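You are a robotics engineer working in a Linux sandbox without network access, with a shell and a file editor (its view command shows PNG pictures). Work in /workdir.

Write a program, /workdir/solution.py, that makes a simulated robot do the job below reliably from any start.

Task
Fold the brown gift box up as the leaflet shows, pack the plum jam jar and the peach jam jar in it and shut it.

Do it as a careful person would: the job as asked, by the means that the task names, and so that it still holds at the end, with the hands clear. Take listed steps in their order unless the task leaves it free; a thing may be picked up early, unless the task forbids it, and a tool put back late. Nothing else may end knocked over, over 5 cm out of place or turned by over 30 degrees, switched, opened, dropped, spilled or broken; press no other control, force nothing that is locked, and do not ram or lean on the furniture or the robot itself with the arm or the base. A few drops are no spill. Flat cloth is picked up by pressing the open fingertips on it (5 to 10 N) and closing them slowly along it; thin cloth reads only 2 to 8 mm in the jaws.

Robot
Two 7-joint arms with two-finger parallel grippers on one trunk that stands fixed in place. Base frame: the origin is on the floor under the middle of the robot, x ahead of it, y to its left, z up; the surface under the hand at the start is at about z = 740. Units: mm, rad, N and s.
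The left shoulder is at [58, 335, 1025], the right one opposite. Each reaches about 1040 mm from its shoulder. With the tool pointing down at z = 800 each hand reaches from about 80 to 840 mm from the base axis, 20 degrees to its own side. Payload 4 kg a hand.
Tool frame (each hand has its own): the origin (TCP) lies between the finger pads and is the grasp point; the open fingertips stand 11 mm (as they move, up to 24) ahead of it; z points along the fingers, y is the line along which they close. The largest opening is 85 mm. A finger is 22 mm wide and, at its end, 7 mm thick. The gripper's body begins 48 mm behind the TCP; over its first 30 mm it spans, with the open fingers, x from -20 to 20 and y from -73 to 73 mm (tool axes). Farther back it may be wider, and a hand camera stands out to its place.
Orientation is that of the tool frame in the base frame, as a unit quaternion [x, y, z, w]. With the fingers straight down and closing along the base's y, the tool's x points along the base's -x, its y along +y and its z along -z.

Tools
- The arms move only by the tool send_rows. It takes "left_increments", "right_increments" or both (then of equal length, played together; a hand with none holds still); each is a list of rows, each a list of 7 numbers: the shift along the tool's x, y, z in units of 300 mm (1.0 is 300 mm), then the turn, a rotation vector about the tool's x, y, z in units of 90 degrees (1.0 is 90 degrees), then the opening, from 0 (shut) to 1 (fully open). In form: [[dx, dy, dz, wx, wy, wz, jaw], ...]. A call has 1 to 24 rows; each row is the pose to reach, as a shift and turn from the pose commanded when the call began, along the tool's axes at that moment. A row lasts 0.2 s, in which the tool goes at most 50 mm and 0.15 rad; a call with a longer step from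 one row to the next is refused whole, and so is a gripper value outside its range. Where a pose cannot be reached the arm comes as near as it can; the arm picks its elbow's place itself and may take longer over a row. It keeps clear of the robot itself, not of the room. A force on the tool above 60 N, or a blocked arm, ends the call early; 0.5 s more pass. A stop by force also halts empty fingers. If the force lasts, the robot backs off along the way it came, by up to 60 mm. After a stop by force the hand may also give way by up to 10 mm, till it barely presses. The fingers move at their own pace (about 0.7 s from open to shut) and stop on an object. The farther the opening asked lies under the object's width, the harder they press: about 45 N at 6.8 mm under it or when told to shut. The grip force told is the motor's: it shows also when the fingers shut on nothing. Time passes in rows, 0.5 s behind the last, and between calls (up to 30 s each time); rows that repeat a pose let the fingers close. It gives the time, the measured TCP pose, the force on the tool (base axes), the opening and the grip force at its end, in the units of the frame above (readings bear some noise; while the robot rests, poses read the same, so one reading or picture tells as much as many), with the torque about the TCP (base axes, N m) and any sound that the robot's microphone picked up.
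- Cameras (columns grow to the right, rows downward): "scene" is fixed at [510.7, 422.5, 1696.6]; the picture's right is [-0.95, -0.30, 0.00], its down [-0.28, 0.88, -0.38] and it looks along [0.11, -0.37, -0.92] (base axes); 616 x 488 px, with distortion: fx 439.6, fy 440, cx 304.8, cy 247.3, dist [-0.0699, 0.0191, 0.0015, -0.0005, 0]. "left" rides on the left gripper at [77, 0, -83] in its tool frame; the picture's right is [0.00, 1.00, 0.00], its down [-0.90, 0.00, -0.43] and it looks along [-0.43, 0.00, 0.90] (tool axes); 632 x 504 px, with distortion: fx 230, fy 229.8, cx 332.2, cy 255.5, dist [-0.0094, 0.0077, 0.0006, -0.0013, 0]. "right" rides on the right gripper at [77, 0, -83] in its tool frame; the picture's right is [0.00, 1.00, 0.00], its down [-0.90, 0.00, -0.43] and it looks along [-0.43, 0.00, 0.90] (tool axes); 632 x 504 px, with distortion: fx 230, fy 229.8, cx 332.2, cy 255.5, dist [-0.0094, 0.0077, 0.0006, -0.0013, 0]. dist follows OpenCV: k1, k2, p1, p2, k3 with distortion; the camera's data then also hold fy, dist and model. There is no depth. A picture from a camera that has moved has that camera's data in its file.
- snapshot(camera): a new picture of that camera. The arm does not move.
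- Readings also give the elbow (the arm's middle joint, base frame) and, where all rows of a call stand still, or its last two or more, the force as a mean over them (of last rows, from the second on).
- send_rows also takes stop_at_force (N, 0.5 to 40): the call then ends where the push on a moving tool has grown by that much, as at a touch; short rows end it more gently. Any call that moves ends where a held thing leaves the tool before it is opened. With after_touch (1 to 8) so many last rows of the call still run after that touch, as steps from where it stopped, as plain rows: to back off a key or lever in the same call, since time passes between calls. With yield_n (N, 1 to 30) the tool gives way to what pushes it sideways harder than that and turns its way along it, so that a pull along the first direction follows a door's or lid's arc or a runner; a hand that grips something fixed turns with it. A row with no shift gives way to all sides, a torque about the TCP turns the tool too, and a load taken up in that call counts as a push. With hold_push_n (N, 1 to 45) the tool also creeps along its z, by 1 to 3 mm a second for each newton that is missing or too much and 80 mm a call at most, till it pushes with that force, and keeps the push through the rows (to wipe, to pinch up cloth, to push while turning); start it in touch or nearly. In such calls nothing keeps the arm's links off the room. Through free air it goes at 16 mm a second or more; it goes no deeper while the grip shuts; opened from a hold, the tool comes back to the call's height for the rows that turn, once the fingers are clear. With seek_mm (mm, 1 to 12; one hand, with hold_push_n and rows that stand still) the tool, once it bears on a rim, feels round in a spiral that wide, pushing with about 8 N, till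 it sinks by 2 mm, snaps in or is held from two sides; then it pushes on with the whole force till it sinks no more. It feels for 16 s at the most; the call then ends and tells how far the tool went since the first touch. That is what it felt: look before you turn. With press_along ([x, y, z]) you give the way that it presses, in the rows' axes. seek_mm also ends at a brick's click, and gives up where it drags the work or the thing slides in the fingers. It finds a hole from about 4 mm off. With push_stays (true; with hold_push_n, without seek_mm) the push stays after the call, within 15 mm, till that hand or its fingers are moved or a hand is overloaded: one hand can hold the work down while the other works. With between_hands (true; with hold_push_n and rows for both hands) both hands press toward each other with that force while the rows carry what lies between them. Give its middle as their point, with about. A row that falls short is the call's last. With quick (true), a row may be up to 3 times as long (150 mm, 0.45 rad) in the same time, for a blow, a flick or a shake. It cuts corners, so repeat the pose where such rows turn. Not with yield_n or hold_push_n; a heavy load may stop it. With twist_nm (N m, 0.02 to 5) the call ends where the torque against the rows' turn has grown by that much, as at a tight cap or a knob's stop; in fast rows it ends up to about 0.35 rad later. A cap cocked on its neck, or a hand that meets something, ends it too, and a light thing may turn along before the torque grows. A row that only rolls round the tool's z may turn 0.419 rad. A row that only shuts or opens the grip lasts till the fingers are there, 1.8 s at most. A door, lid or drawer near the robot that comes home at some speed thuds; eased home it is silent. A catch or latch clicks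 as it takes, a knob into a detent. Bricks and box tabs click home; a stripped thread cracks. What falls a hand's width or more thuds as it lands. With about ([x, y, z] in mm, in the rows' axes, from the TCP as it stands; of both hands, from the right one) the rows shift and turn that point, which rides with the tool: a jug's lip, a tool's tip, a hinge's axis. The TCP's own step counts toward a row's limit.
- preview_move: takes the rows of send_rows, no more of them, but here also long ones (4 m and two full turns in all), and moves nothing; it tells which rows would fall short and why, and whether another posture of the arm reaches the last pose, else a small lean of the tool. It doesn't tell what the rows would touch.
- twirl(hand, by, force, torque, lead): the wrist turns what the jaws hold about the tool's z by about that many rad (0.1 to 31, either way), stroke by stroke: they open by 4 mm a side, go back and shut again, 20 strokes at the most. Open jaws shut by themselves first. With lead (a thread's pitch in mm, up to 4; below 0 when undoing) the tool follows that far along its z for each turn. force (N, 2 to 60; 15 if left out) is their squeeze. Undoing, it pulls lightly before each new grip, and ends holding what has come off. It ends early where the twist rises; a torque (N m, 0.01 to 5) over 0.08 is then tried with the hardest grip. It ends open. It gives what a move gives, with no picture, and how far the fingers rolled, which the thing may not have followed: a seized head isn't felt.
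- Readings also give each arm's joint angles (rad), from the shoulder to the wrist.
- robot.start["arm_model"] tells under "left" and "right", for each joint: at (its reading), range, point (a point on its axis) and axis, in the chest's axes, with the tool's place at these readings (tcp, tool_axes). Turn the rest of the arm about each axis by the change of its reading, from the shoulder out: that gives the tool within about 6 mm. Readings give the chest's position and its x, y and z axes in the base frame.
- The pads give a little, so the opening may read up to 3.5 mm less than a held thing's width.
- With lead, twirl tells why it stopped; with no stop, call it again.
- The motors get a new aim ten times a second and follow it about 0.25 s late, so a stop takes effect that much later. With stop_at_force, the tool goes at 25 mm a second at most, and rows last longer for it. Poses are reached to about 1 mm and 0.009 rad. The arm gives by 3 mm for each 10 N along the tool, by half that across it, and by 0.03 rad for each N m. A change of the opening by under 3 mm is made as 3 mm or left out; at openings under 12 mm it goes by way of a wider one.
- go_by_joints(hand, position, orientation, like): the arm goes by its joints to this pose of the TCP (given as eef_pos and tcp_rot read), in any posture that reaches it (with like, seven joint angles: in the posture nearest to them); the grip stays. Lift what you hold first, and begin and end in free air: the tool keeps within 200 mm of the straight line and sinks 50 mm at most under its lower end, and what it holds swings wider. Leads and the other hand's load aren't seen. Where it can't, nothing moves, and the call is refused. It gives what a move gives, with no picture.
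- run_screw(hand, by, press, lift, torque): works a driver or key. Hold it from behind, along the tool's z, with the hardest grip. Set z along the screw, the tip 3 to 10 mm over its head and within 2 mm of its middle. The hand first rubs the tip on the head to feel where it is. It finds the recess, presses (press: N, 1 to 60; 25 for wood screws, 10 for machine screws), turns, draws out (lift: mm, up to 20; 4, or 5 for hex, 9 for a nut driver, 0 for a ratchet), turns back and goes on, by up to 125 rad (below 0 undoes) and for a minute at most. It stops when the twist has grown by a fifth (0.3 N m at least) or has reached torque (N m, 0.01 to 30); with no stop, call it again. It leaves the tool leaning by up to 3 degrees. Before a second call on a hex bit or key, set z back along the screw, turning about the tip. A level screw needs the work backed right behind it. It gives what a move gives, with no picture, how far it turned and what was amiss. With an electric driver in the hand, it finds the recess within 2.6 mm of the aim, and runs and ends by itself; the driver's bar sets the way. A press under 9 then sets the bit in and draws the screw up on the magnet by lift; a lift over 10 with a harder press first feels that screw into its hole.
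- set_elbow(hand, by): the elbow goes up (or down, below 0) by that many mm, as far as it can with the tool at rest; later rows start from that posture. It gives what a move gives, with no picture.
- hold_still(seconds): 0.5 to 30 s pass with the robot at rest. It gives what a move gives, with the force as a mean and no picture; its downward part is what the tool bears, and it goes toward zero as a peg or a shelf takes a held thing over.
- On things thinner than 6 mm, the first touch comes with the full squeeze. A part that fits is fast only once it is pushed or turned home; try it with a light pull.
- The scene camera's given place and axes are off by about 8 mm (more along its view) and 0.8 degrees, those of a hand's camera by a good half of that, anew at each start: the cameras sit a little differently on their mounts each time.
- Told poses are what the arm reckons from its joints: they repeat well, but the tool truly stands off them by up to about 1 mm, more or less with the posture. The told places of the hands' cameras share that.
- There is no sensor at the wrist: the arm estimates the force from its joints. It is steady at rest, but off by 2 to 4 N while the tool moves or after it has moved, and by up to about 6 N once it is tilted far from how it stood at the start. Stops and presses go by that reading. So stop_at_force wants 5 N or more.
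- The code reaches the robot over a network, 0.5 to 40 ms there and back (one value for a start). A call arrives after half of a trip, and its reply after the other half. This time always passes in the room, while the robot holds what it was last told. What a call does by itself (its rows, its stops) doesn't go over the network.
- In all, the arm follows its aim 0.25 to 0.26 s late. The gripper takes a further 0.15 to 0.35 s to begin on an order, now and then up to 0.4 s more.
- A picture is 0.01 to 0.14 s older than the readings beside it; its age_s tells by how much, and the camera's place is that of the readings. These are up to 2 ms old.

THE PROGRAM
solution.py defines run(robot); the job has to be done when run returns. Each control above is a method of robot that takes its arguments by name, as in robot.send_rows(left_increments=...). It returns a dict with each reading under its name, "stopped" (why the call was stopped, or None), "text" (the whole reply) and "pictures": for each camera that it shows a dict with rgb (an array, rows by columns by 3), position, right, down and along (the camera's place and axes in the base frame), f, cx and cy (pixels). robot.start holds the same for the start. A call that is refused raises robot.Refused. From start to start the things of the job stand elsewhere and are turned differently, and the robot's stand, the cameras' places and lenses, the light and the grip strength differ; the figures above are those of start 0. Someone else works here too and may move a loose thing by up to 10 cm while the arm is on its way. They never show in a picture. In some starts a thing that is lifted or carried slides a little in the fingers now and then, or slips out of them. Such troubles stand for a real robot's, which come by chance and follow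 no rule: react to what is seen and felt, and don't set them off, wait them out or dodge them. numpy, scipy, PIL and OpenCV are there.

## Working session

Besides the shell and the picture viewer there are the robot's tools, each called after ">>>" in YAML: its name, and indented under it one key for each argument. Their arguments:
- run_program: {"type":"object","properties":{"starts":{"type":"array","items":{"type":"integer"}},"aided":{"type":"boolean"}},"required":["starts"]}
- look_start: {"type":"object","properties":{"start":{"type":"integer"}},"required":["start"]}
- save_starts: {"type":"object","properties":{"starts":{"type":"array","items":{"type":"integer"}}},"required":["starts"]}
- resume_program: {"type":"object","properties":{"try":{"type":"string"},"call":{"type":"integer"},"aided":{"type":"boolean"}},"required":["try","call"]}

Start 0 reads:
t: 0.0
left_eef_pos: [494.1, 225.1, 1058.7]
left_tcp_rot: [0.001, 1.0, 0.0, 0.0]
left_force: [0.0, 0.0, 0.0]
left_ft_torque: [0.0, 0.0, 0.0]
left_opening: 85.1
left_grip_force: 0.0
left_joint angles: [-0.442, 0.581, -1.19, 1.388, 0.536, 1.524, 2.429]
left_elbow: [259.9, 435.0, 1380.1]
right_eef_pos: [504.2, -203.0, 1012.4]
right_tcp_rot: [0.0, 1.0, 0.001, 0.001]
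right_force: [0.0, 0.0, 0.0]
right_ft_torque: [0.0, 0.0, 0.0]
right_opening: 85.1
right_grip_force: 0.1
right_joint angles: [-0.286, 0.555, -0.935, 1.45, 0.449, 1.358, 2.471]
right_elbow: [266.2, -398.8, 1384.8]
chest position: [0.2, 0.1, 1024.8]
chest axes: [[1.0, -0.0002, 0.0], [0.0002, 1.0, 0.0], [0.0, 0.0, 1.0]]
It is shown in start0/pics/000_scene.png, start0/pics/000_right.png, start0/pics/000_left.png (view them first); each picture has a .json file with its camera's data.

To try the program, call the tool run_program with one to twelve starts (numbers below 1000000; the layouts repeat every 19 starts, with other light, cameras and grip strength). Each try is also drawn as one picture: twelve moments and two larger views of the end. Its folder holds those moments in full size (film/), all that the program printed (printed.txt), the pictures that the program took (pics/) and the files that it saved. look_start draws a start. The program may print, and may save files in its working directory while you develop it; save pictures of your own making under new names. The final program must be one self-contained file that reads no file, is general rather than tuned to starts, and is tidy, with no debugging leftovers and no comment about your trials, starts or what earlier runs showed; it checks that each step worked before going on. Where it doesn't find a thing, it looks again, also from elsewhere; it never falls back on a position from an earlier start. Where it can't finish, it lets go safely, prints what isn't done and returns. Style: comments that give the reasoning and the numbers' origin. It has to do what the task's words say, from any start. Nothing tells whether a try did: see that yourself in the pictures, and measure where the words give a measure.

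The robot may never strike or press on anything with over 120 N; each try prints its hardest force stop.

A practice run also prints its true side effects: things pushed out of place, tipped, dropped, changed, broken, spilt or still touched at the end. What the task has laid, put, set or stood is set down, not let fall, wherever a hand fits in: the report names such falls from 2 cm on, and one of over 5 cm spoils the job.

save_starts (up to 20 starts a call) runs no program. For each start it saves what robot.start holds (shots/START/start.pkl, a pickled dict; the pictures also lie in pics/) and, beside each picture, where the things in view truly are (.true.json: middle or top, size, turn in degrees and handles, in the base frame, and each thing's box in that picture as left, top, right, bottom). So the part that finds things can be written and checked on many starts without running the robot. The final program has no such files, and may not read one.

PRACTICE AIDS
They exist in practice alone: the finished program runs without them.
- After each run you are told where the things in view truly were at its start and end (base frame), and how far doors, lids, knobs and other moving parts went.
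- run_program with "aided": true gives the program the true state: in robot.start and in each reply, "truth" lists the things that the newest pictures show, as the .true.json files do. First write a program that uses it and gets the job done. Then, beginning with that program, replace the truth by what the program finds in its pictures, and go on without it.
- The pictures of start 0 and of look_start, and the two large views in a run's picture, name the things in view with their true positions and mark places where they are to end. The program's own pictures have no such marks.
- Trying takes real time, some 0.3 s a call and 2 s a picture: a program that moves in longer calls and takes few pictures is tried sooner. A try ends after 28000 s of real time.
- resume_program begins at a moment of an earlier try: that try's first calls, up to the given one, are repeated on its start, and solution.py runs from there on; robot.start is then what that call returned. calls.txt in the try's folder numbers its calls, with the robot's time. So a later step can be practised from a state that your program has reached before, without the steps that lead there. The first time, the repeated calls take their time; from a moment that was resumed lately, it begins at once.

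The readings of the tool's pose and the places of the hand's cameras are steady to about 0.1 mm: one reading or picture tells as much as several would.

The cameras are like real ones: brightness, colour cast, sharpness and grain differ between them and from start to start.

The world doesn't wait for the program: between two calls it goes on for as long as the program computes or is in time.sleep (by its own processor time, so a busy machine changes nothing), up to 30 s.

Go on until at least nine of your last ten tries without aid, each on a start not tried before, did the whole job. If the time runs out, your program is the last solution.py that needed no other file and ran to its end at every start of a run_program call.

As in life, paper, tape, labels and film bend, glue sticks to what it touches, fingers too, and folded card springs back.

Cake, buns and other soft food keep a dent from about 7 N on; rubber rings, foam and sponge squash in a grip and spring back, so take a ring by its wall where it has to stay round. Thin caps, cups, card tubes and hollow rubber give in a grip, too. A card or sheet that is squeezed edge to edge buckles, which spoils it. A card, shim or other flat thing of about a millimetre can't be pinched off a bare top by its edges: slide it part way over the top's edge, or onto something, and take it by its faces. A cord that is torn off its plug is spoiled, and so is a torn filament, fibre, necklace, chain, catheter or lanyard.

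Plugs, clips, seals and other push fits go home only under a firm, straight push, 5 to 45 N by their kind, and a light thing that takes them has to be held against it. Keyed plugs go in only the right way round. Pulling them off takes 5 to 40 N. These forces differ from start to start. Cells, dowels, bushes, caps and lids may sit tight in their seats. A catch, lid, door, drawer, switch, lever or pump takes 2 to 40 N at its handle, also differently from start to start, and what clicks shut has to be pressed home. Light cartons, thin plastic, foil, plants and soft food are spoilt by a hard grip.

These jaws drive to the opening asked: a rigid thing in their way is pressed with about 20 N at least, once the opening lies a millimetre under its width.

```bash
cd /workdir; ls -laR . | head -50; cat start0/pics/*.json; nproc; free -g; python3 -V
```

```text
.:
total 16
drwxr-xr-x  4 agent agent 4096 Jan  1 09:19 .
drwxr-xr-x 22 root  root  4096 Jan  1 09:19 ..
drwxr-xr-x  2 agent agent 4096 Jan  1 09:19 pics
drwxr-xr-x  3 agent agent 4096 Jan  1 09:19 start0

./pics:
total 8
drwxr-xr-x 2 agent agent 4096 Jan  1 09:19 .
drwxr-xr-x 4 agent agent 4096 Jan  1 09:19 ..

./start0:
total 12
drwxr-xr-x 3 agent agent 4096 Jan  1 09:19 .
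drwxr-xr-x 4 agent agent 4096 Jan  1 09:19 ..
drwxr-xr-x 2 agent agent 4096 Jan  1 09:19 pics

./start0/pics:
total 1304
drwxr-xr-x 2 agent agent   4096 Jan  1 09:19 .
drwxr-xr-x 3 agent agent   4096 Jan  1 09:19 ..
-rw-r--r-- 1 agent agent    271 Jan  1  1970 000_left.json
-rw-r--r-- 1 agent agent 462704 Jan  1  1970 000_left.png
-rw-r--r-- 1 agent agent    270 Jan  1  1970 000_right.json
-rw-r--r-- 1 agent agent 434629 Jan  1  1970 000_right.png
-rw-r--r-- 1 agent agent    275 Jan  1  1970 000_scene.json
-rw-r--r-- 1 agent agent 410089 Jan  1  1970 000_scene.png
{"position": [416.9, 225.8, 1142.3], "right": [0.0005, 1.0, 0.001], "down": [0.9024, -0.0008, 0.4308], "along": [0.4308, 0.0006, -0.9024], "f": 230.0, "cx": 332.2, "cy": 255.5, "fy": 229.8, "dist": [-0.0094, 0.0077, 0.0006, -0.0013, 0], "model": "radial", "age_s": 0.022}{"position": [426.7, -202.6, 1096.7], "right": [0.0, 1.0, 0.0016], "down": [0.9019, -0.0006, 0.4321], "along": [0.4321, 0.0014, -0.9019], "f": 230.0, "cx": 332.2, "cy": 255.5, "fy": 229.8, "dist": [-0.0094, 0.0077, 0.0006, -0.0013, 0], "model": "radial", "age_s": 0.047}{"position": [510.7, 422.5, 1696.6], "right": [-0.9544, -0.2986, 0.0], "down": [-0.2757, 0.8812, -0.384], "along": [0.1147, -0.3665, -0.9233], "f": 439.6, "cx": 304.8, "cy": 247.3, "fy": 440.0, "dist": [-0.0699, 0.0191, 0.0015, -0.0005, 0], "model": "radial", "age_s": 0.042}2
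               total        used        free      shared  buff/cache   available
Mem:               3           0           3           0           0           3
Swap:              0           0           0
Python 3.13.15
```

View /workdir/start0/pics/000_scene.png

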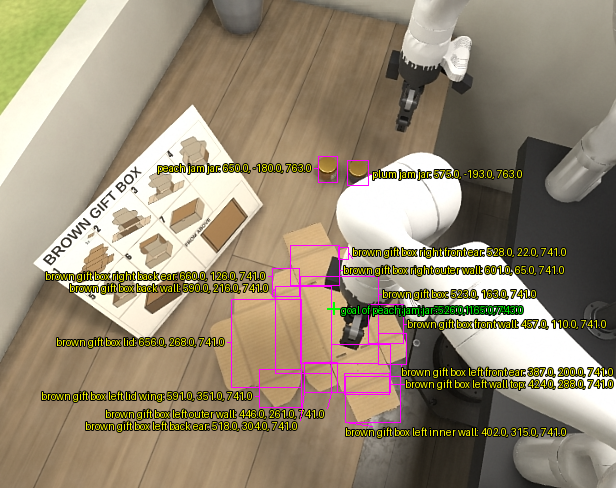

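View /workdir/start0/pics/000_left.png

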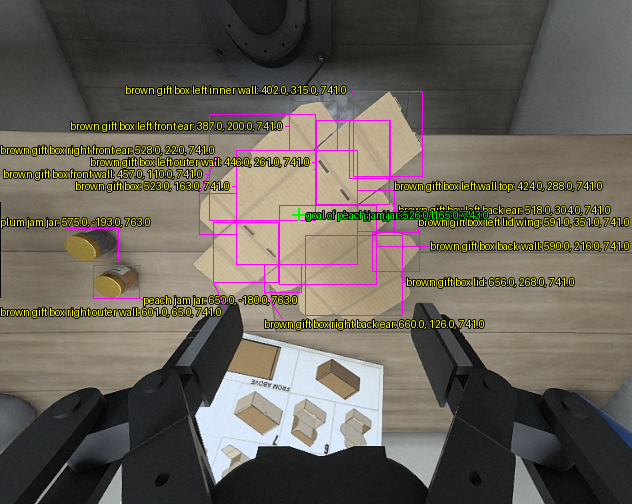

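View /workdir/start0/pics/000_right.png

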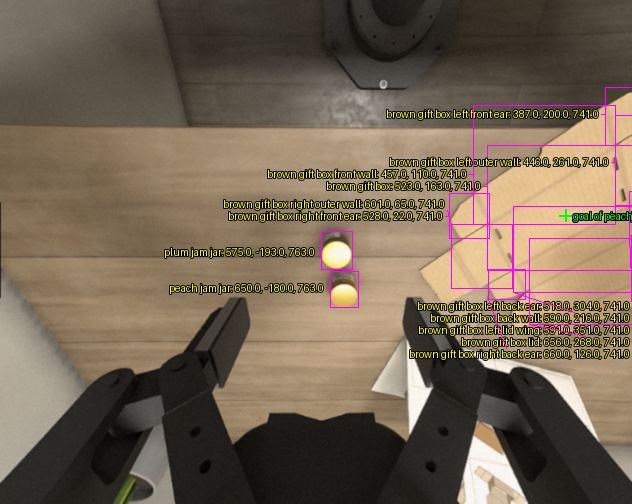

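>>> save_starts:
  starts: [0,1,2,3,4,5,6,7,8,9,10,11,12,13,14,15,16,17,18]

```text
shots/0: start.pkl, pics/000_scene.true.json, pics/000_right.true.json, pics/000_left.true.json
shots/1: start.pkl, pics/000_scene.true.json, pics/000_right.true.json, pics/000_left.true.json
shots/2: start.pkl, pics/000_scene.true.json, pics/000_right.true.json, pics/000_left.true.json
shots/3: start.pkl, pics/000_scene.true.json, pics/000_right.true.json, pics/000_left.true.json
shots/4: start.pkl, pics/000_scene.true.json, pics/000_right.true.json, pics/000_left.true.json
shots/5: start.pkl, pics/000_scene.true.json, pics/000_right.true.json, pics/000_left.true.json
shots/6: start.pkl, pics/000_scene.true.json, pics/000_right.true.json, pics/000_left.true.json
shots/7: start.pkl, pics/000_scene.true.json, pics/000_right.true.json, pics/000_left.true.json
shots/8: start.pkl, pics/000_scene.true.json, pics/000_right.true.json, pics/000_left.true.json
shots/9: start.pkl, pics/000_scene.true.json, pics/000_right.true.json, pics/000_left.true.json
shots/10: start.pkl, pics/000_scene.true.json, pics/000_right.true.json, pics/000_left.true.json
shots/11: start.pkl, pics/000_scene.true.json, pics/000_right.true.json, pics/000_left.true.json
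shots/12: start.pkl, pics/000_scene.true.json, pics/000_right.true.json, pics/000_left.true.json
shots/13: start.pkl, pics/000_scene.true.json, pics/000_right.true.json, pics/000_left.true.json
shots/14: start.pkl, pics/000_scene.true.json, pics/000_right.true.json, pics/000_left.true.json
shots/15: start.pkl, pics/000_scene.true.json, pics/000_right.true.json, pics/000_left.true.json
shots/16: start.pkl, pics/000_scene.true.json, pics/000_right.true.json, pics/000_left.true.json
shots/17: start.pkl, pics/000_scene.true.json, pics/000_right.true.json, pics/000_left.true.json
shots/18: start.pkl, pics/000_scene.true.json, pics/000_right.true.json, pics/000_left.true.json
```

```bash
cd /workdir; ls shots/0 shots/0/pics; cat shots/0/pics/000_left.true.json; echo; cat shots/0/pics/000_scene.true.json; python3 -c "
import pickle
s=pickle.load(open('shots/0/start.pkl','rb'))
for k,v in s.items():
    if k!='pictures': print(k,v)
for k,v in s['pictures'].items():
    print(k,{a:b for a,b in v.items() if a!='rgb'})
"; pip list 2>/dev/null
```

```text
shots/0:
pics
start.pkl

shots/0/pics:
000_left.json
000_left.png
000_left.true.json
000_right.json
000_right.png
000_right.true.json
000_scene.json
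000_scene.png
000_scene.true.json
{"time_s": 0.0, "things": [{"name": "brown gift box", "centre": [523.0, 163.0, 741.0], "size": [186.0, 108.0, 3.0], "yaw": -51.0, "tilt": 0, "foot_top_z": [740.0, 743.0], "box": [236, 150, 357, 264]}, {"name": "plum jam jar", "centre": [575.0, -193.0, 763.0], "size": [48.0, 48.0, 46.0], "yaw": -53.0, "tilt": 0, "foot_top_z": [740.0, 786.0], "box": [65, 228, 118, 261]}, {"name": "brown gift box inside", "top": [526.0, 165.0, 743.0], "size": [142.0, 81.0], "yaw": -51.0}, {"name": "peach jam jar", "centre": [650.0, -180.0, 763.0], "size": [48.0, 48.0, 46.0], "yaw": -90.0, "tilt": 0, "foot_top_z": [740.0, 786.0], "box": [93, 265, 139, 298]}, {"name": "brown gift box left outer wall", "centre": [446.0, 261.0, 741.0], "moves": "turns", "axis": [0.78, 0.62, 0.0], "pivot": [465.0, 236.0, 741.0], "now": -0.0, "shut_open": [90.0, 0.0], "box": [316, 120, 389, 204]}, {"name": "brown gift box left back ear", "centre": [518.0, 304.0, 741.0], "handles": [[504.0, 316.0, 741.0]], "moves": "turns", "axis": [0.78, 0.62, 0.0], "pivot": [535.0, 287.0, 741.0], "now": 0.0, "shut_open": [90.0, 0.0], "box": [357, 190, 394, 231]}, {"name": "brown gift box left wall top", "centre": [424.0, 288.0, 741.0], "moves": "turns", "axis": [0.78, 0.62, 0.0], "pivot": [426.0, 285.0, 741.0], "now": 0.0, "shut_open": [90.0, 0.0], "box": [349, 120, 390, 178]}, {"name": "brown gift box back wall", "centre": [590.0, 216.0, 741.0], "moves": "turns", "axis": [0.62, -0.78, 0.0], "pivot": [566.0, 197.0, 741.0], "now": -0.0, "shut_open": [90.0, 0.0], "box": [279, 205, 376, 284]}, {"name": "brown gift box left front ear", "centre": [387.0, 200.0, 741.0], "handles": [[378.0, 216.0, 741.0]], "moves": "turns", "axis": [0.78, 0.62, 0.0], "pivot": [400.0, 180.0, 741.0], "now": -0.0, "shut_open":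 [90.0, 0.0], "box": [289, 101, 337, 150]}, {"name": "brown gift box front wall", "centre": [457.0, 110.0, 741.0], "moves": "turns", "axis": [-0.62, 0.78, 0.0], "pivot": [481.0, 129.0, 741.0], "now": 0.0, "shut_open": [90.0, 0.0], "box": [209, 114, 315, 220]}, {"name": "brown gift box left inner wall", "centre": [402.0, 315.0, 741.0], "handles": [[388.0, 333.0, 741.0]], "moves": "turns", "axis": [0.78, 0.62, 0.0], "pivot": [422.0, 291.0, 741.0], "now": 0.0, "shut_open": [90.0, 0.0], "box": [353, 91, 422, 176]}, {"name": "brown gift box right front ear", "centre": [528.0, 22.0, 741.0], "handles": [[543.0, 10.0, 741.0]], "moves": "turns", "axis": [-0.78, -0.62, 0.0], "pivot": [512.0, 39.0, 741.0], "now": -0.0, "shut_open": [90.0, 0.0], "box": [199, 193, 236, 234]}, {"name": "brown gift box left lid wing", "centre": [591.0, 351.0, 741.0], "handles": [[585.0, 375.0, 741.0]], "moves": "turns", "axis": [0.78, 0.62, 0.0], "pivot": [604.0, 332.0, 741.0], "now": 0.0, "shut_open": [90.0, 0.0], "box": [372, 232, 419, 271]}, {"name": "brown gift box lid", "centre": [656.0, 268.0, 741.0], "moves": "turns", "axis": [0.62, -0.78, 0.0], "pivot": [615.0, 236.0, 741.0], "now": -0.0, "shut_open": [90.0, 0.0], "box": [305, 235, 402, 315]}, {"name": "brown gift box right outer wall", "centre": [601.0, 65.0, 741.0], "moves": "turns", "axis": [-0.78, -0.62, 0.0], "pivot": [581.0, 90.0, 741.0], "now": -0.0, "shut_open": [90.0, 0.0], "box": [213, 222, 278, 282]}, {"name": "brown gift box right back ear", "centre": [660.0, 126.0, 741.0], "handles": [[668.0, 110.0, 741.0]], "moves": "turns", "axis": [-0.78, -0.62, 0.0], "pivot": [647.0, 146.0, 741.0], "now": 0.0, "shut_open": [90.0, 0.0], "box": [264, 264, 301, 292]}]}
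{"time_s": 0.0, "things": [{"name": "brown gift box", "centre": [523.0, 163.0, 741.0], "size": [186.0, 108.0, 3.0], "yaw": -51.0, "tilt": 0, "foot_top_z": [740.0, 743.0], "box": [300, 276, 378, 363]}, {"name": "plum jam jar", "centre": [575.0, -193.0, 763.0], "size": [48.0, 48.0, 46.0], "yaw": -53.0, "tilt": 0, "foot_top_z": [740.0, 786.0], "box": [347, 160, 368, 185]}, {"name": "brown gift box inside", "top": [526.0, 165.0, 743.0], "size": [142.0, 81.0], "yaw": -51.0}, {"name": "peach jam jar", "centre": [650.0, -180.0, 763.0], "size": [48.0, 48.0, 46.0], "yaw": -90.0, "tilt": 0, "foot_top_z": [740.0, 786.0], "box": [318, 156, 337, 182]}, {"name": "brown gift box left outer wall", "centre": [446.0, 261.0, 741.0], "moves": "turns", "axis": [0.78, 0.62, 0.0], "pivot": [465.0, 236.0, 741.0], "now": -0.0, "shut_open": [90.0, 0.0], "box": [331, 344, 390, 392]}, {"name": "brown gift box left back ear", "centre": [518.0, 304.0, 741.0], "handles": [[504.0, 316.0, 741.0]], "moves": "turns", "axis": [0.78, 0.62, 0.0], "pivot": [535.0, 287.0, 741.0], "now": 0.0, "shut_open": [90.0, 0.0], "box": [304, 362, 337, 392]}, {"name": "brown gift box left wall top", "centre": [424.0, 288.0, 741.0], "moves": "turns", "axis": [0.78, 0.62, 0.0], "pivot": [426.0, 285.0, 741.0], "now": 0.0, "shut_open": [90.0, 0.0], "box": [344, 373, 389, 394]}, {"name": "brown gift box back wall", "centre": [590.0, 216.0, 741.0], "moves": "turns", "axis": [0.62, -0.78, 0.0], "pivot": [566.0, 197.0, 741.0], "now": -0.0, "shut_open": [90.0, 0.0], "box": [275, 286, 331, 373]}, {"name": "brown gift box left front ear", "centre": [387.0, 200.0, 741.0], "handles": [[378.0, 216.0, 741.0]], "moves": "turns", "axis": [0.78, 0.62, 0.0], "pivot": [400.0, 180.0, 741.0], "now": -0.0, "shut_open": [90.0, 0.0], "box": [378,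 333, 406, 364]}, {"name": "brown gift box front wall", "centre": [457.0, 110.0, 741.0], "moves": "turns", "axis": [-0.62, 0.78, 0.0], "pivot": [481.0, 129.0, 741.0], "now": 0.0, "shut_open": [90.0, 0.0], "box": [368, 304, 403, 343]}, {"name": "brown gift box left inner wall", "centre": [402.0, 315.0, 741.0], "handles": [[388.0, 333.0, 741.0]], "moves": "turns", "axis": [0.78, 0.62, 0.0], "pivot": [422.0, 291.0, 741.0], "now": 0.0, "shut_open": [90.0, 0.0], "box": [345, 376, 400, 422]}, {"name": "brown gift box right front ear", "centre": [528.0, 22.0, 741.0], "handles": [[543.0, 10.0, 741.0]], "moves": "turns", "axis": [-0.78, -0.62, 0.0], "pivot": [512.0, 39.0, 741.0], "now": -0.0, "shut_open": [90.0, 0.0], "box": [338, 247, 348, 259]}, {"name": "brown gift box left lid wing", "centre": [591.0, 351.0, 741.0], "handles": [[585.0, 375.0, 741.0]], "moves": "turns", "axis": [0.78, 0.62, 0.0], "pivot": [604.0, 332.0, 741.0], "now": 0.0, "shut_open": [90.0, 0.0], "box": [259, 369, 301, 407]}, {"name": "brown gift box lid", "centre": [656.0, 268.0, 741.0], "moves": "turns", "axis": [0.62, -0.78, 0.0], "pivot": [615.0, 236.0, 741.0], "now": -0.0, "shut_open": [90.0, 0.0], "box": [231, 299, 301, 387]}, {"name": "brown gift box right outer wall", "centre": [601.0, 65.0, 741.0], "moves": "turns", "axis": [-0.78, -0.62, 0.0], "pivot": [581.0, 90.0, 741.0], "now": -0.0, "shut_open": [90.0, 0.0], "box": [290, 245, 339, 285]}, {"name": "brown gift box right back ear", "centre": [660.0, 126.0, 741.0], "handles": [[668.0, 110.0, 741.0]], "moves": "turns", "axis": [-0.78, -0.62, 0.0], "pivot": [647.0, 146.0, 741.0], "now": 0.0, "shut_open": [90.0, 0.0], "box": [272, 268, 299, 296]}]}stopped None
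text t: 0.0
left_eef_pos: [494.1, 225.1, 1058.7]
left_tcp_rot: [0.001, 1.0, 0.0, 0.0]
left_force: [0.0, 0.0, 0.0]
left_ft_torque: [0.0, 0.0, 0.0]
left_opening: 85.1
left_grip_force: 0.0
left_joint angles: [-0.442, 0.581, -1.19, 1.388, 0.536, 1.524, 2.429]
left_elbow: [259.9, 435.0, 1380.1]
right_eef_pos: [504.2, -203.0, 1012.4]
right_tcp_rot: [0.0, 1.0, 0.001, 0.001]
right_force: [0.0, 0.0, 0.0]
right_ft_torque: [0.0, 0.0, 0.0]
right_opening: 85.1
right_grip_force: 0.1
right_joint angles: [-0.286, 0.555, -0.935, 1.45, 0.449, 1.358, 2.471]
right_elbow: [266.2, -398.8, 1384.8]
chest position: [0.2, 0.1, 1024.8]
chest axes: [[1.0, -0.0002, 0.0], [0.0002, 1.0, 0.0], [0.0, 0.0, 1.0]]
t 0.0
left_eef_pos [494.1, 225.1, 1058.7]
left_tcp_rot [0.001, 1.0, 0.0, 0.0]
left_force [0.0, 0.0, 0.0]
left_ft_torque [0.0, 0.0, 0.0]
left_opening 85.1
left_grip_force 0.0
left_joint angles [-0.442, 0.581, -1.19, 1.388, 0.536, 1.524, 2.429]
left_elbow [259.9, 435.0, 1380.1]
right_eef_pos [504.2, -203.0, 1012.4]
right_tcp_rot [0.0, 1.0, 0.001, 0.001]
right_force [0.0, 0.0, 0.0]
right_ft_torque [0.0, 0.0, 0.0]
right_opening 85.1
right_grip_force 0.1
right_joint angles [-0.286, 0.555, -0.935, 1.45, 0.449, 1.358, 2.471]
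right_elbow [266.2, -398.8, 1384.8]
chest position [0.2, 0.1, 1024.8]
chest axes [[1.0, -0.0002, 0.0], [0.0002, 1.0, 0.0], [0.0, 0.0, 1.0]]
arm_model {'left': {'at': [-0.4407, 0.58067, -1.19084, 1.38736, 0.53547, 1.5235, 2.43002], 'range': [[-3.05433, 3.05433], [-2.19911, 2.19911], [-3.05433, 3.05433], [0.03491, 2.53073], [-3.05433, 3.05433], [-2.04204, 2.04204], [-3.05433, 3.05433]], 'point': [[60.0, 330.0, -128.4], [57.7, 334.9, 0.0], [159.4, 389.9, 175.9], [260.3, 434.9, 355.0], [414.4, 294.5, 348.4], [494.3, 225.2, 343.3], [494.2, 225.1, 175.9]], 'axis': [[0.0, 0.0, -1.0], [-0.4266, 0.9044, 0.0], [0.4962, 0.234, 0.8361], [0.544, 0.6667, -0.5095], [0.7558, -0.6531, -0.0475], [0.6538, 0.7567, 0.0002], [-0.0001, 0.0004, -1.0]], 'slides': [False, False, False, False, False, False, False], 'tcp': [494.2, 225.2, 33.8], 'tool_axes': [[-1.0, 0.0011, 0.0001], [0.0011, 1.0, 0.0004], [-0.0001, 0.0004, -1.0]]}, 'right': {'at': [-0.28693, 0.55501, -0.93567, 1.45124, 0.44872, 1.35856, 2.47156], 'range': [[-3.05433, 3.05433], [-2.19911, 2.19911], [-3.05433, 3.05433], [0.03491, 2.53073], [-3.05433, 3.05433], [-2.04204, 2.04204], [-3.05433, 3.05433]], 'point': [[60.0, -330.0, -128.4], [58.5, -335.2, 0.0], [163.0, -372.6, 178.8], [266.2, -399.2, 360.3], [422.9, -267.8, 319.5], [504.0, -203.3, 297.3], [504.1, -203.0, 129.9]], 'axis': [[0.0, 0.0, 1.0], [0.283, 0.9591, 0.0], [-0.5054, 0.1491, -0.8499], [-0.4882, 0.7627, 0.4241], [-0.7667, -0.607, 0.209], [-0.6207, 0.784, -0.0001], [-0.0014, -0.0009, 1.0]], 'slides': [False, False, False, False, False, False, False], 'tcp': [504.3, -202.9, -12.2], 'tool_axes': [[-1.0, 0.0004, -0.0014], [0.0004, 1.0, 0.0009], [0.0014, 0.0009, -1.0]]}}
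scene {'position': array([ 510.7,  422.5, 1696.6]), 'right': array([-0.9544, -0.2986,  0.    ]), 'down': array([-0.2757,  0.8812, -0.384 ]), 'along': array([ 0.1147, -0.3665, -0.9233]), 'f': 439.6, 'cx': 304.8, 'cy': 247.3, 'fy': 440.0, 'dist': array([-0.0699,  0.0191,  0.0015, -0.0005,  0.    ]), 'model': 'radial', 'age_s': 0.042}
right {'position': array([ 426.7, -202.6, 1096.7]), 'right': array([0.    , 1.    , 0.0016]), 'down': array([ 9.019e-01, -6.000e-04,  4.321e-01]), 'along': array([ 0.4321,  0.0014, -0.9019]), 'f': 230.0, 'cx': 332.2, 'cy': 255.5, 'fy': 229.8, 'dist': array([-0.0094,  0.0077,  0.0006, -0.0013,  0.    ]), 'model': 'radial', 'age_s': 0.047}
left {'position': array([ 416.9,  225.8, 1142.3]), 'right': array([5.e-04, 1.e+00, 1.e-03]), 'down': array([ 9.024e-01, -8.000e-04,  4.308e-01]), 'along': array([ 4.308e-01,  6.000e-04, -9.024e-01]), 'f': 230.0, 'cx': 332.2, 'cy': 255.5, 'fy': 229.8, 'dist': array([-0.0094,  0.0077,  0.0006, -0.0013,  0.    ]), 'model': 'radial', 'age_s': 0.022}
```

```bash
cd /workdir; mkdir -p dev view; python3 -c "
import cv2,numpy as np
ims=[cv2.imread(f'shots/{i}/pics/000_scene.png') for i in range(19)]
for i,im in enumerate(ims): cv2.putText(im,str(i),(5,25),0,0.9,(0,0,255),2)
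print([im.shape for im in ims])
ims=[cv2.resize(im,(616,488)) for im in ims]
ims.append(ims[0]*0)
for k in range(0,20,6):
    g=ims[k:k+6]
    while len(g)<6: g.append(ims[0]*0)
    cv2.imwrite(f'view/sc{k}.png',np.vstack([np.hstack(g[:3]),np.hstack(g[3:])]))
"
python3 -c "
import json,pickle
for i in range(19):
    T={}
    for c in ['scene','left','right']:
        for t in json.load(open(f'shots/{i}/pics/000_{c}.true.json'))['things']: T[t['name']]=t
    s=pickle.load(open(f'shots/{i}/start.pkl','rb'))
    print(i,[ (n,t.get('centre',t.get('top')),t['size'],t['yaw']) for n,t in T.items() if 'size' in t], s['left_eef_pos'],s['right_eef_pos'],s['chest position'])
"; python3 -c "import scipy,cv2,numpy;print(scipy.__version__,cv2.__version__,numpy.__version__)"; python3 -c "import mujoco"; python3 -c "import matplotlib"
```

```text
[(488, 616, 3), (488, 616, 3), (488, 616, 3), (488, 616, 3), (488, 616, 3), (488, 616, 3), (488, 616, 3), (488, 616, 3), (488, 616, 3), (488, 616, 3), (488, 616, 3), (488, 616, 3), (488, 616, 3), (488, 616, 3), (488, 616, 3), (488, 616, 3), (488, 616, 3), (488, 616, 3), (488, 616, 3)]
0 [('brown gift box', [523.0, 163.0, 741.0], [186.0, 108.0, 3.0], -51.0), ('plum jam jar', [575.0, -193.0, 763.0], [48.0, 48.0, 46.0], -53.0), ('brown gift box inside', [526.0, 165.0, 743.0], [142.0, 81.0], -51.0), ('peach jam jar', [650.0, -180.0, 763.0], [48.0, 48.0, 46.0], -90.0)] [494.1, 225.1, 1058.7] [504.2, -203.0, 1012.4] [0.2, 0.1, 1024.8]
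1 [('brown gift box', [499.0, 26.0, 741.0], [186.0, 108.0, 3.0], -97.0), ('plum jam jar', [463.0, -220.0, 763.0], [48.0, 48.0, 46.0], -100.0), ('brown gift box inside', [503.0, 26.0, 743.0], [142.0, 81.0], -97.0), ('peach jam jar', [598.0, -261.0, 763.0], [48.0, 48.0, 46.0], -111.0)] [519.9, 158.0, 992.5] [501.5, -307.0, 1016.4] [-0.3, 0.0, 1024.8]
2 [('brown gift box', [539.0, 201.0, 741.0], [186.0, 108.0, 3.0], -121.0), ('plum jam jar', [466.0, -216.0, 763.0], [48.0, 48.0, 46.0], -109.0), ('brown gift box inside', [543.0, 199.0, 743.0], [142.0, 81.0], -121.0), ('peach jam jar', [571.0, -211.0, 763.0], [48.0, 48.0, 46.0], -77.0)] [533.3, 298.6, 988.6] [508.8, -191.3, 974.8] [-0.0, -0.0, 1024.7]
3 [('brown gift box', [572.0, 196.0, 741.0], [186.0, 108.0, 3.0], -90.0), ('plum jam jar', [549.0, -171.0, 763.0], [48.0, 48.0, 46.0], -87.0), ('brown gift box inside', [576.0, 196.0, 743.0], [142.0, 81.0], -90.0), ('peach jam jar', [636.0, -196.0, 763.0], [48.0, 48.0, 46.0], -86.0)] [477.5, 260.4, 1017.1] [507.9, -192.9, 986.8] [-0.1, 0.0, 1024.7]
4 [('brown gift box', [482.0, 148.0, 741.0], [186.0, 108.0, 3.0], -10.0), ('plum jam jar', [473.0, -42.0, 763.0], [48.0, 48.0, 46.0], -63.0), ('brown gift box inside', [483.0, 152.0, 743.0], [142.0, 81.0], -10.0), ('peach jam jar', [550.0, -80.0, 763.0], [48.0, 48.0, 46.0], -90.0), ('gift box leaflet', [856.0, 309.0, 873.0], [420.0, 193.0, 265.0], -87.0)] [538.7, 320.7, 975.4] [509.0, -189.5, 1031.6] [0.1, -0.1, 1024.9]
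5 [('brown gift box', [602.0, 122.0, 741.0], [186.0, 108.0, 3.0], -127.0), ('plum jam jar', [573.0, -239.0, 763.0], [48.0, 48.0, 46.0], -90.0), ('brown gift box inside', [605.0, 120.0, 743.0], [142.0, 81.0], -127.0), ('peach jam jar', [646.0, -245.0, 763.0], [48.0, 48.0, 46.0], -87.0)] [435.1, 148.9, 1054.1] [499.4, -213.3, 1030.7] [-0.0, -0.1, 1024.9]
6 [('brown gift box', [532.0, 122.0, 741.0], [186.0, 108.0, 3.0], -58.0), ('plum jam jar', [522.0, -129.0, 763.0], [48.0, 48.0, 46.0], -92.0), ('brown gift box inside', [535.0, 124.0, 743.0], [142.0, 81.0], -58.0), ('peach jam jar', [591.0, -130.0, 763.0], [48.0, 48.0, 46.0], -90.0)] [546.3, 309.0, 976.3] [421.8, -182.5, 1079.8] [-0.1, 0.0, 1024.9]
7 [('brown gift box', [561.0, 184.0, 741.0], [186.0, 108.0, 3.0], -85.0), ('plum jam jar', [511.0, -149.0, 763.0], [48.0, 48.0, 46.0], -68.0), ('brown gift box inside', [565.0, 184.0, 743.0], [142.0, 81.0], -85.0), ('peach jam jar', [647.0, -91.0, 763.0], [48.0, 48.0, 46.0], -71.0)] [464.7, 281.8, 1066.0] [511.1, -184.4, 1040.1] [0.1, 0.1, 1024.7]
8 [('brown gift box', [462.0, 11.0, 741.0], [186.0, 108.0, 3.0], -109.0), ('plum jam jar', [490.0, -238.0, 763.0], [48.0, 48.0, 46.0], -85.0), ('brown gift box inside', [466.0, 10.0, 743.0], [142.0, 81.0], -109.0), ('peach jam jar', [595.0, -239.0, 763.0], [48.0, 48.0, 46.0], -106.0)] [445.8, 112.8, 1041.0] [482.8, -381.1, 1037.0] [-0.0, -0.1, 1024.9]
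9 [('brown gift box', [558.0, 132.0, 741.0], [186.0, 108.0, 3.0], -123.0), ('plum jam jar', [512.0, -206.0, 763.0], [48.0, 48.0, 46.0], -82.0), ('brown gift box inside', [561.0, 130.0, 743.0], [142.0, 81.0], -123.0), ('peach jam jar', [587.0, -202.0, 763.0], [48.0, 48.0, 46.0], -74.0)] [502.2, 205.5, 1049.0] [511.0, -185.0, 978.4] [0.1, 0.1, 1024.8]
10 [('brown gift box', [415.0, 189.0, 741.0], [186.0, 108.0, 3.0], -98.0), ('plum jam jar', [357.0, -161.0, 763.0], [48.0, 48.0, 46.0], -84.0), ('brown gift box inside', [419.0, 188.0, 743.0], [142.0, 81.0], -98.0), ('peach jam jar', [476.0, -112.0, 763.0], [48.0, 48.0, 46.0], -92.0)] [485.6, 243.4, 985.9] [533.3, -105.9, 993.1] [-0.2, -0.0, 1024.5]
11 [('brown gift box', [610.0, 213.0, 741.0], [186.0, 108.0, 3.0], -120.0), ('plum jam jar', [541.0, -97.0, 763.0], [48.0, 48.0, 46.0], -97.0), ('brown gift box inside', [614.0, 211.0, 743.0], [142.0, 81.0], -120.0), ('peach jam jar', [639.0, -162.0, 763.0], [48.0, 48.0, 46.0], -104.0)] [450.9, 303.4, 1071.2] [528.3, -126.1, 999.3] [0.1, 0.2, 1024.7]
12 [('brown gift box', [551.0, -33.0, 741.0], [186.0, 108.0, 3.0], -54.0), ('plum jam jar', [529.0, -266.0, 763.0], [48.0, 48.0, 46.0], -124.0), ('brown gift box inside', [555.0, -31.0, 743.0], [142.0, 81.0], -54.0), ('peach jam jar', [621.0, -261.0, 763.0], [48.0, 48.0, 46.0], -94.0)] [454.9, 69.3, 1082.3] [507.6, -368.3, 1033.8] [0.0, -0.3, 1024.7]
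13 [('brown gift box', [517.0, 136.0, 741.0], [186.0, 108.0, 3.0], -99.0), ('plum jam jar', [453.0, -160.0, 763.0], [48.0, 48.0, 46.0], -112.0), ('brown gift box inside', [521.0, 135.0, 743.0], [142.0, 81.0], -99.0), ('peach jam jar', [600.0, -118.0, 763.0], [48.0, 48.0, 46.0], -58.0)] [503.3, 204.4, 1002.7] [494.8, -225.4, 981.2] [0.0, -0.1, 1024.7]
14 [('brown gift box', [496.0, 129.0, 741.0], [186.0, 108.0, 3.0], -114.0), ('plum jam jar', [518.0, -163.0, 763.0], [48.0, 48.0, 46.0], -79.0), ('brown gift box inside', [500.0, 127.0, 743.0], [142.0, 81.0], -114.0), ('peach jam jar', [597.0, -106.0, 763.0], [48.0, 48.0, 46.0], -112.0)] [474.2, 266.8, 1017.5] [520.2, -156.5, 1000.0] [0.0, 0.1, 1024.9]
15 [('brown gift box', [559.0, 3.0, 741.0], [186.0, 108.0, 3.0], -59.0), ('plum jam jar', [538.0, -201.0, 763.0], [48.0, 48.0, 46.0], -101.0), ('brown gift box inside', [562.0, 5.0, 743.0], [142.0, 81.0], -59.0), ('peach jam jar', [646.0, -244.0, 763.0], [48.0, 48.0, 46.0], -77.0)] [445.5, 113.3, 1047.6] [456.6, -295.1, 1076.9] [-0.2, -0.0, 1025.0]
16 [('brown gift box', [502.0, 161.0, 741.0], [186.0, 108.0, 3.0], -128.0), ('plum jam jar', [475.0, -194.0, 763.0], [48.0, 48.0, 46.0], -75.0), ('brown gift box inside', [505.0, 158.0, 743.0], [142.0, 81.0], -128.0), ('peach jam jar', [595.0, -191.0, 763.0], [48.0, 48.0, 46.0], -113.0)] [485.1, 243.4, 1077.0] [497.2, -219.7, 1019.9] [-0.1, 0.2, 1024.8]
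17 [('brown gift box', [518.0, 139.0, 741.0], [186.0, 108.0, 3.0], -60.0), ('plum jam jar', [510.0, -91.0, 763.0], [48.0, 48.0, 46.0], -80.0), ('brown gift box inside', [522.0, 141.0, 743.0], [142.0, 81.0], -60.0), ('peach jam jar', [569.0, -162.0, 763.0], [48.0, 48.0, 46.0], -95.0)] [489.3, 237.6, 998.7] [519.0, -161.8, 978.4] [-0.1, -0.0, 1024.8]
18 [('brown gift box', [558.0, 70.0, 742.0], [186.0, 108.0, 3.0], -88.0), ('plum jam jar', [505.0, -254.0, 763.0], [48.0, 48.0, 46.0], -82.0), ('brown gift box inside', [562.0, 70.0, 743.0], [142.0, 81.0], -88.0), ('peach jam jar', [590.0, -243.0, 763.0], [48.0, 48.0, 46.0], -87.0)] [520.6, 156.6, 1029.9] [477.8, -260.2, 1015.0] [-0.1, 0.1, 1024.7]
1.16.1 4.12.0 2.3.5Traceback (most recent call last):
  File "<string>", line 1, in <module>
    import matplotlib
ModuleNotFoundError: No module named 'matplotlib'
```

View /workdir/view/sc0.png

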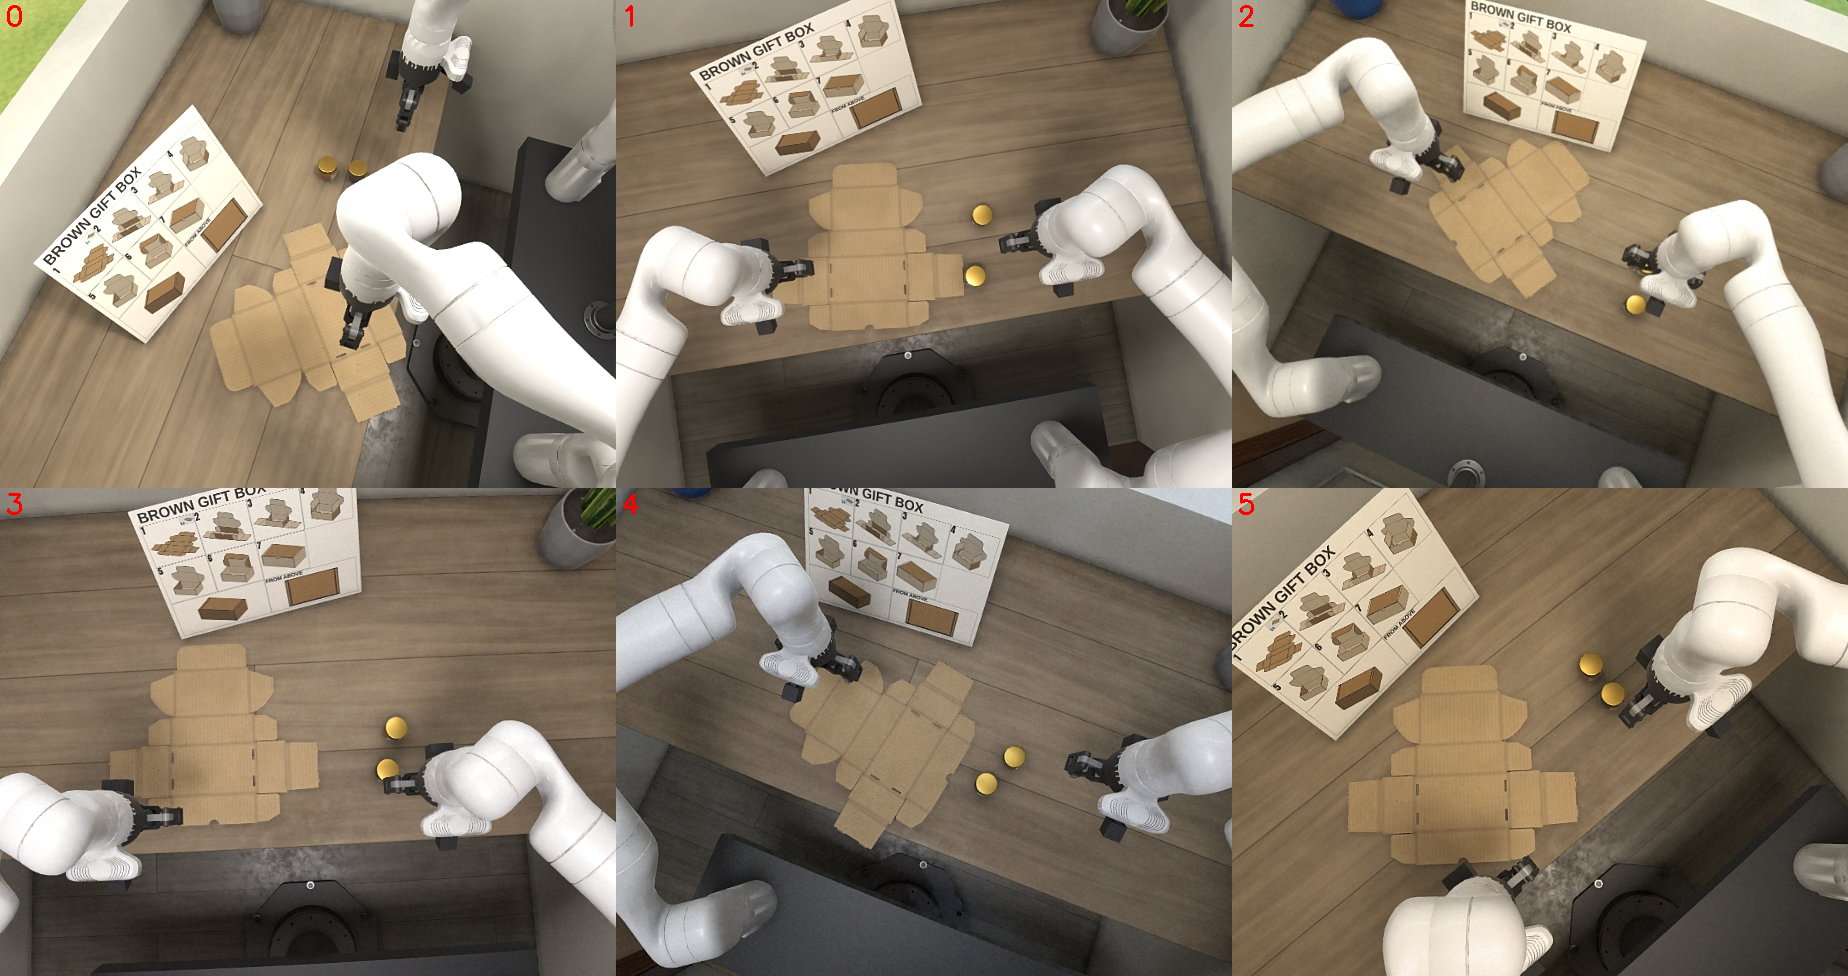

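View /workdir/view/sc6.png

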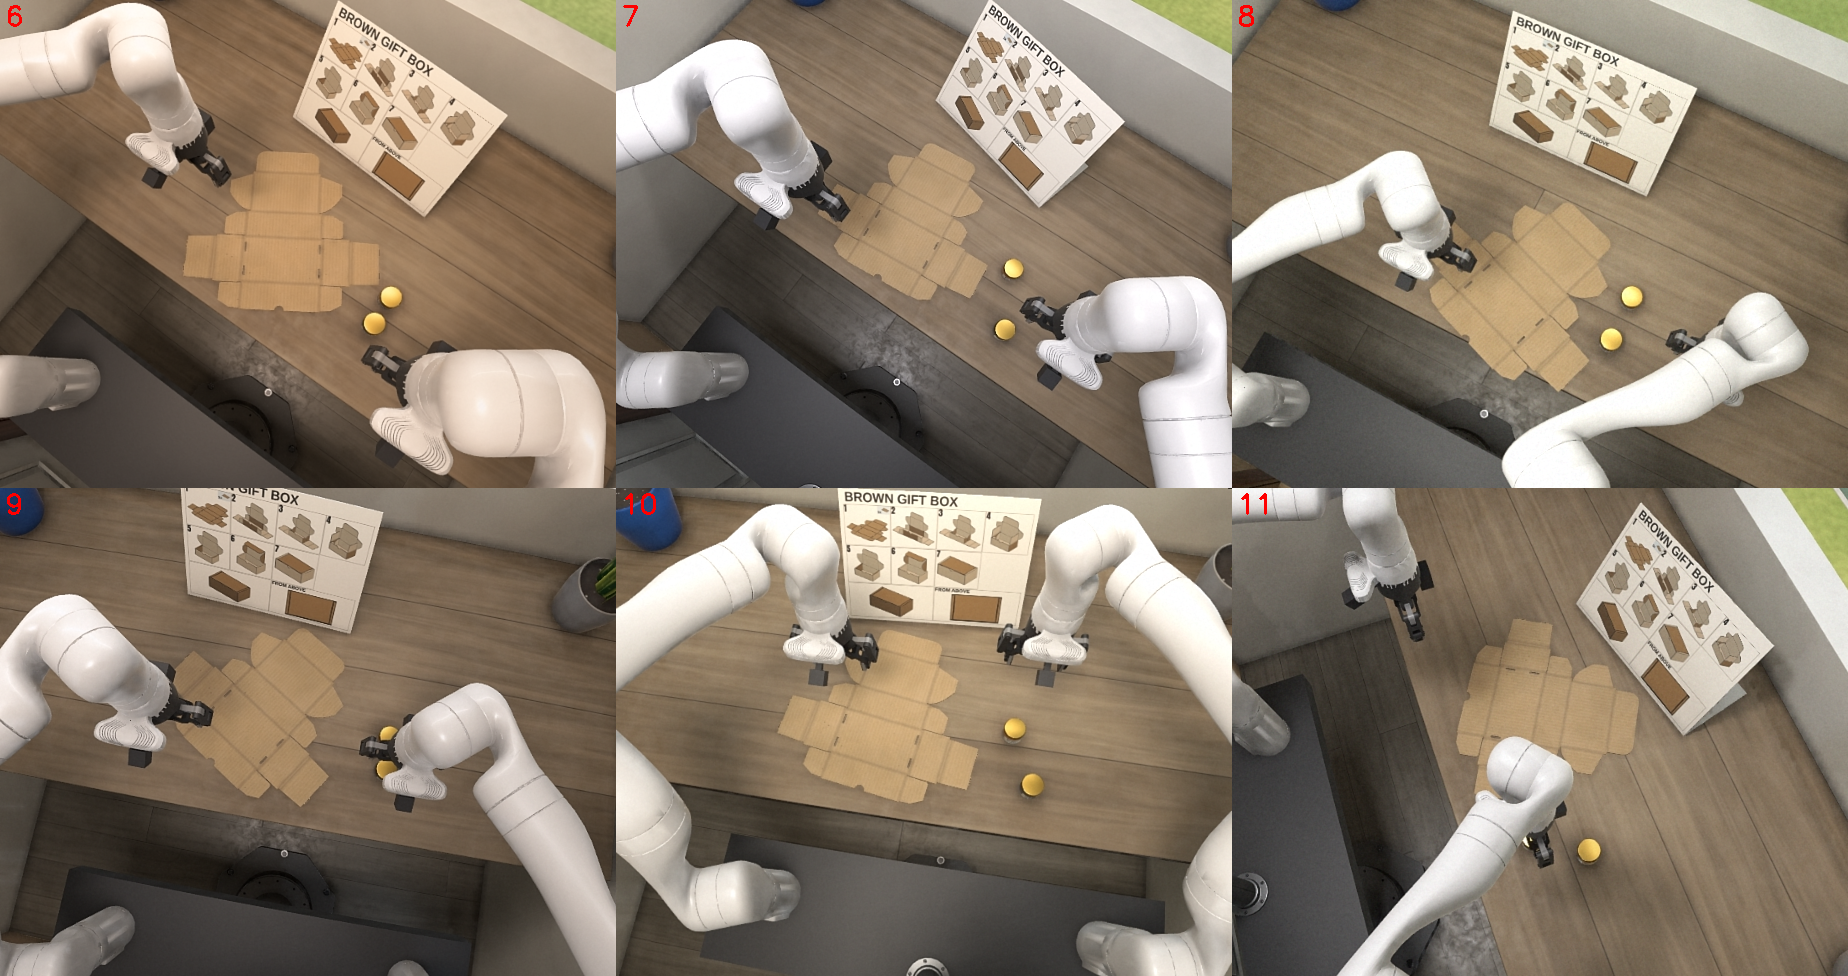

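View /workdir/view/sc12.png

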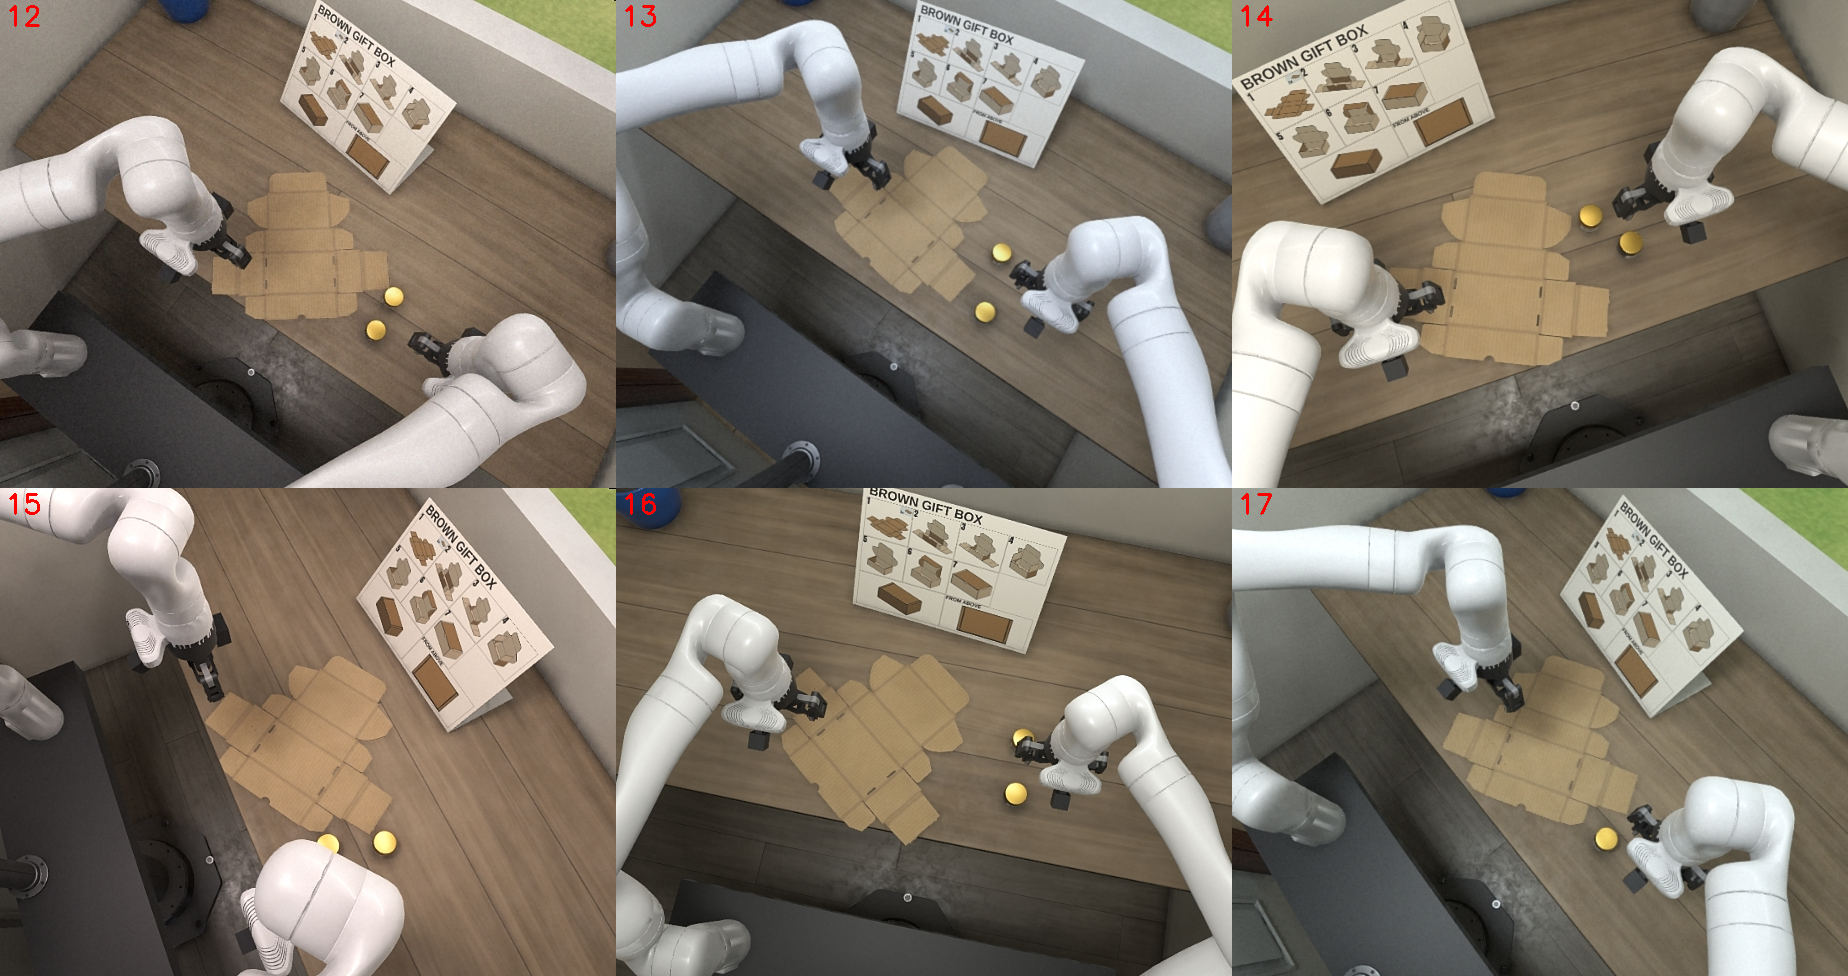

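```bash
cd /workdir; python3 -c "
import json,pickle,numpy as np
from collections import defaultdict
D=defaultdict(lambda: defaultdict(list))
for i in range(19):
    T={}
    for c in ['scene','left','right']:
        for t in json.load(open(f'shots/{i}/pics/000_{c}.true.json'))['things']: T[t['name']]=t
    b=T['brown gift box']
    # refine yaw
    a=np.array(T['brown gift box lid']['centre'])-np.array(T['brown gift box front wall']['centre'])
    y=np.arctan2(a[1],a[0])-np.pi/2
    R=np.array([[np.cos(y),-np.sin(y),0],[np.sin(y),np.cos(y),0],[0,0,1]])
    for n,t in T.items():
        if 'brown' not in n:
            if 'jar' not in n: print(i,t)
            continue
        for k in ['centre','pivot','top']:
            if k in t: D[n][k].append(R.T@(np.array(t[k])-b['centre']))
        if 'handles' in t: D[n]['h'].append(R.T@(np.array(t['handles'][0])-b['centre']))
        if 'axis' in t: D[n]['axis'].append(R.T@np.array(t['axis'])); D[n]['so'].append(t['shut_open']); D[n]['now'].append(t['now'])
for n in D:
    print(n,{k:(np.round(np.mean(v,0),1).tolist()) for k,v in D[n].items()},len(list(D[n].values())[0]))
"; python3 -c "import mujoco;print(mujoco.__version__)"; ls /usr/local/lib/python3.13/site-packages 2>/dev/null
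```

```text
3.10.0Traceback (most recent call last):
  File "<string>", line 11, in <module>
    a=np.array(T['brown gift box lid']['centre'])-np.array(T['brown gift box front wall']['centre'])
               ~^^^^^^^^^^^^^^^^^^^^^^
KeyError: 'brown gift box lid'
```

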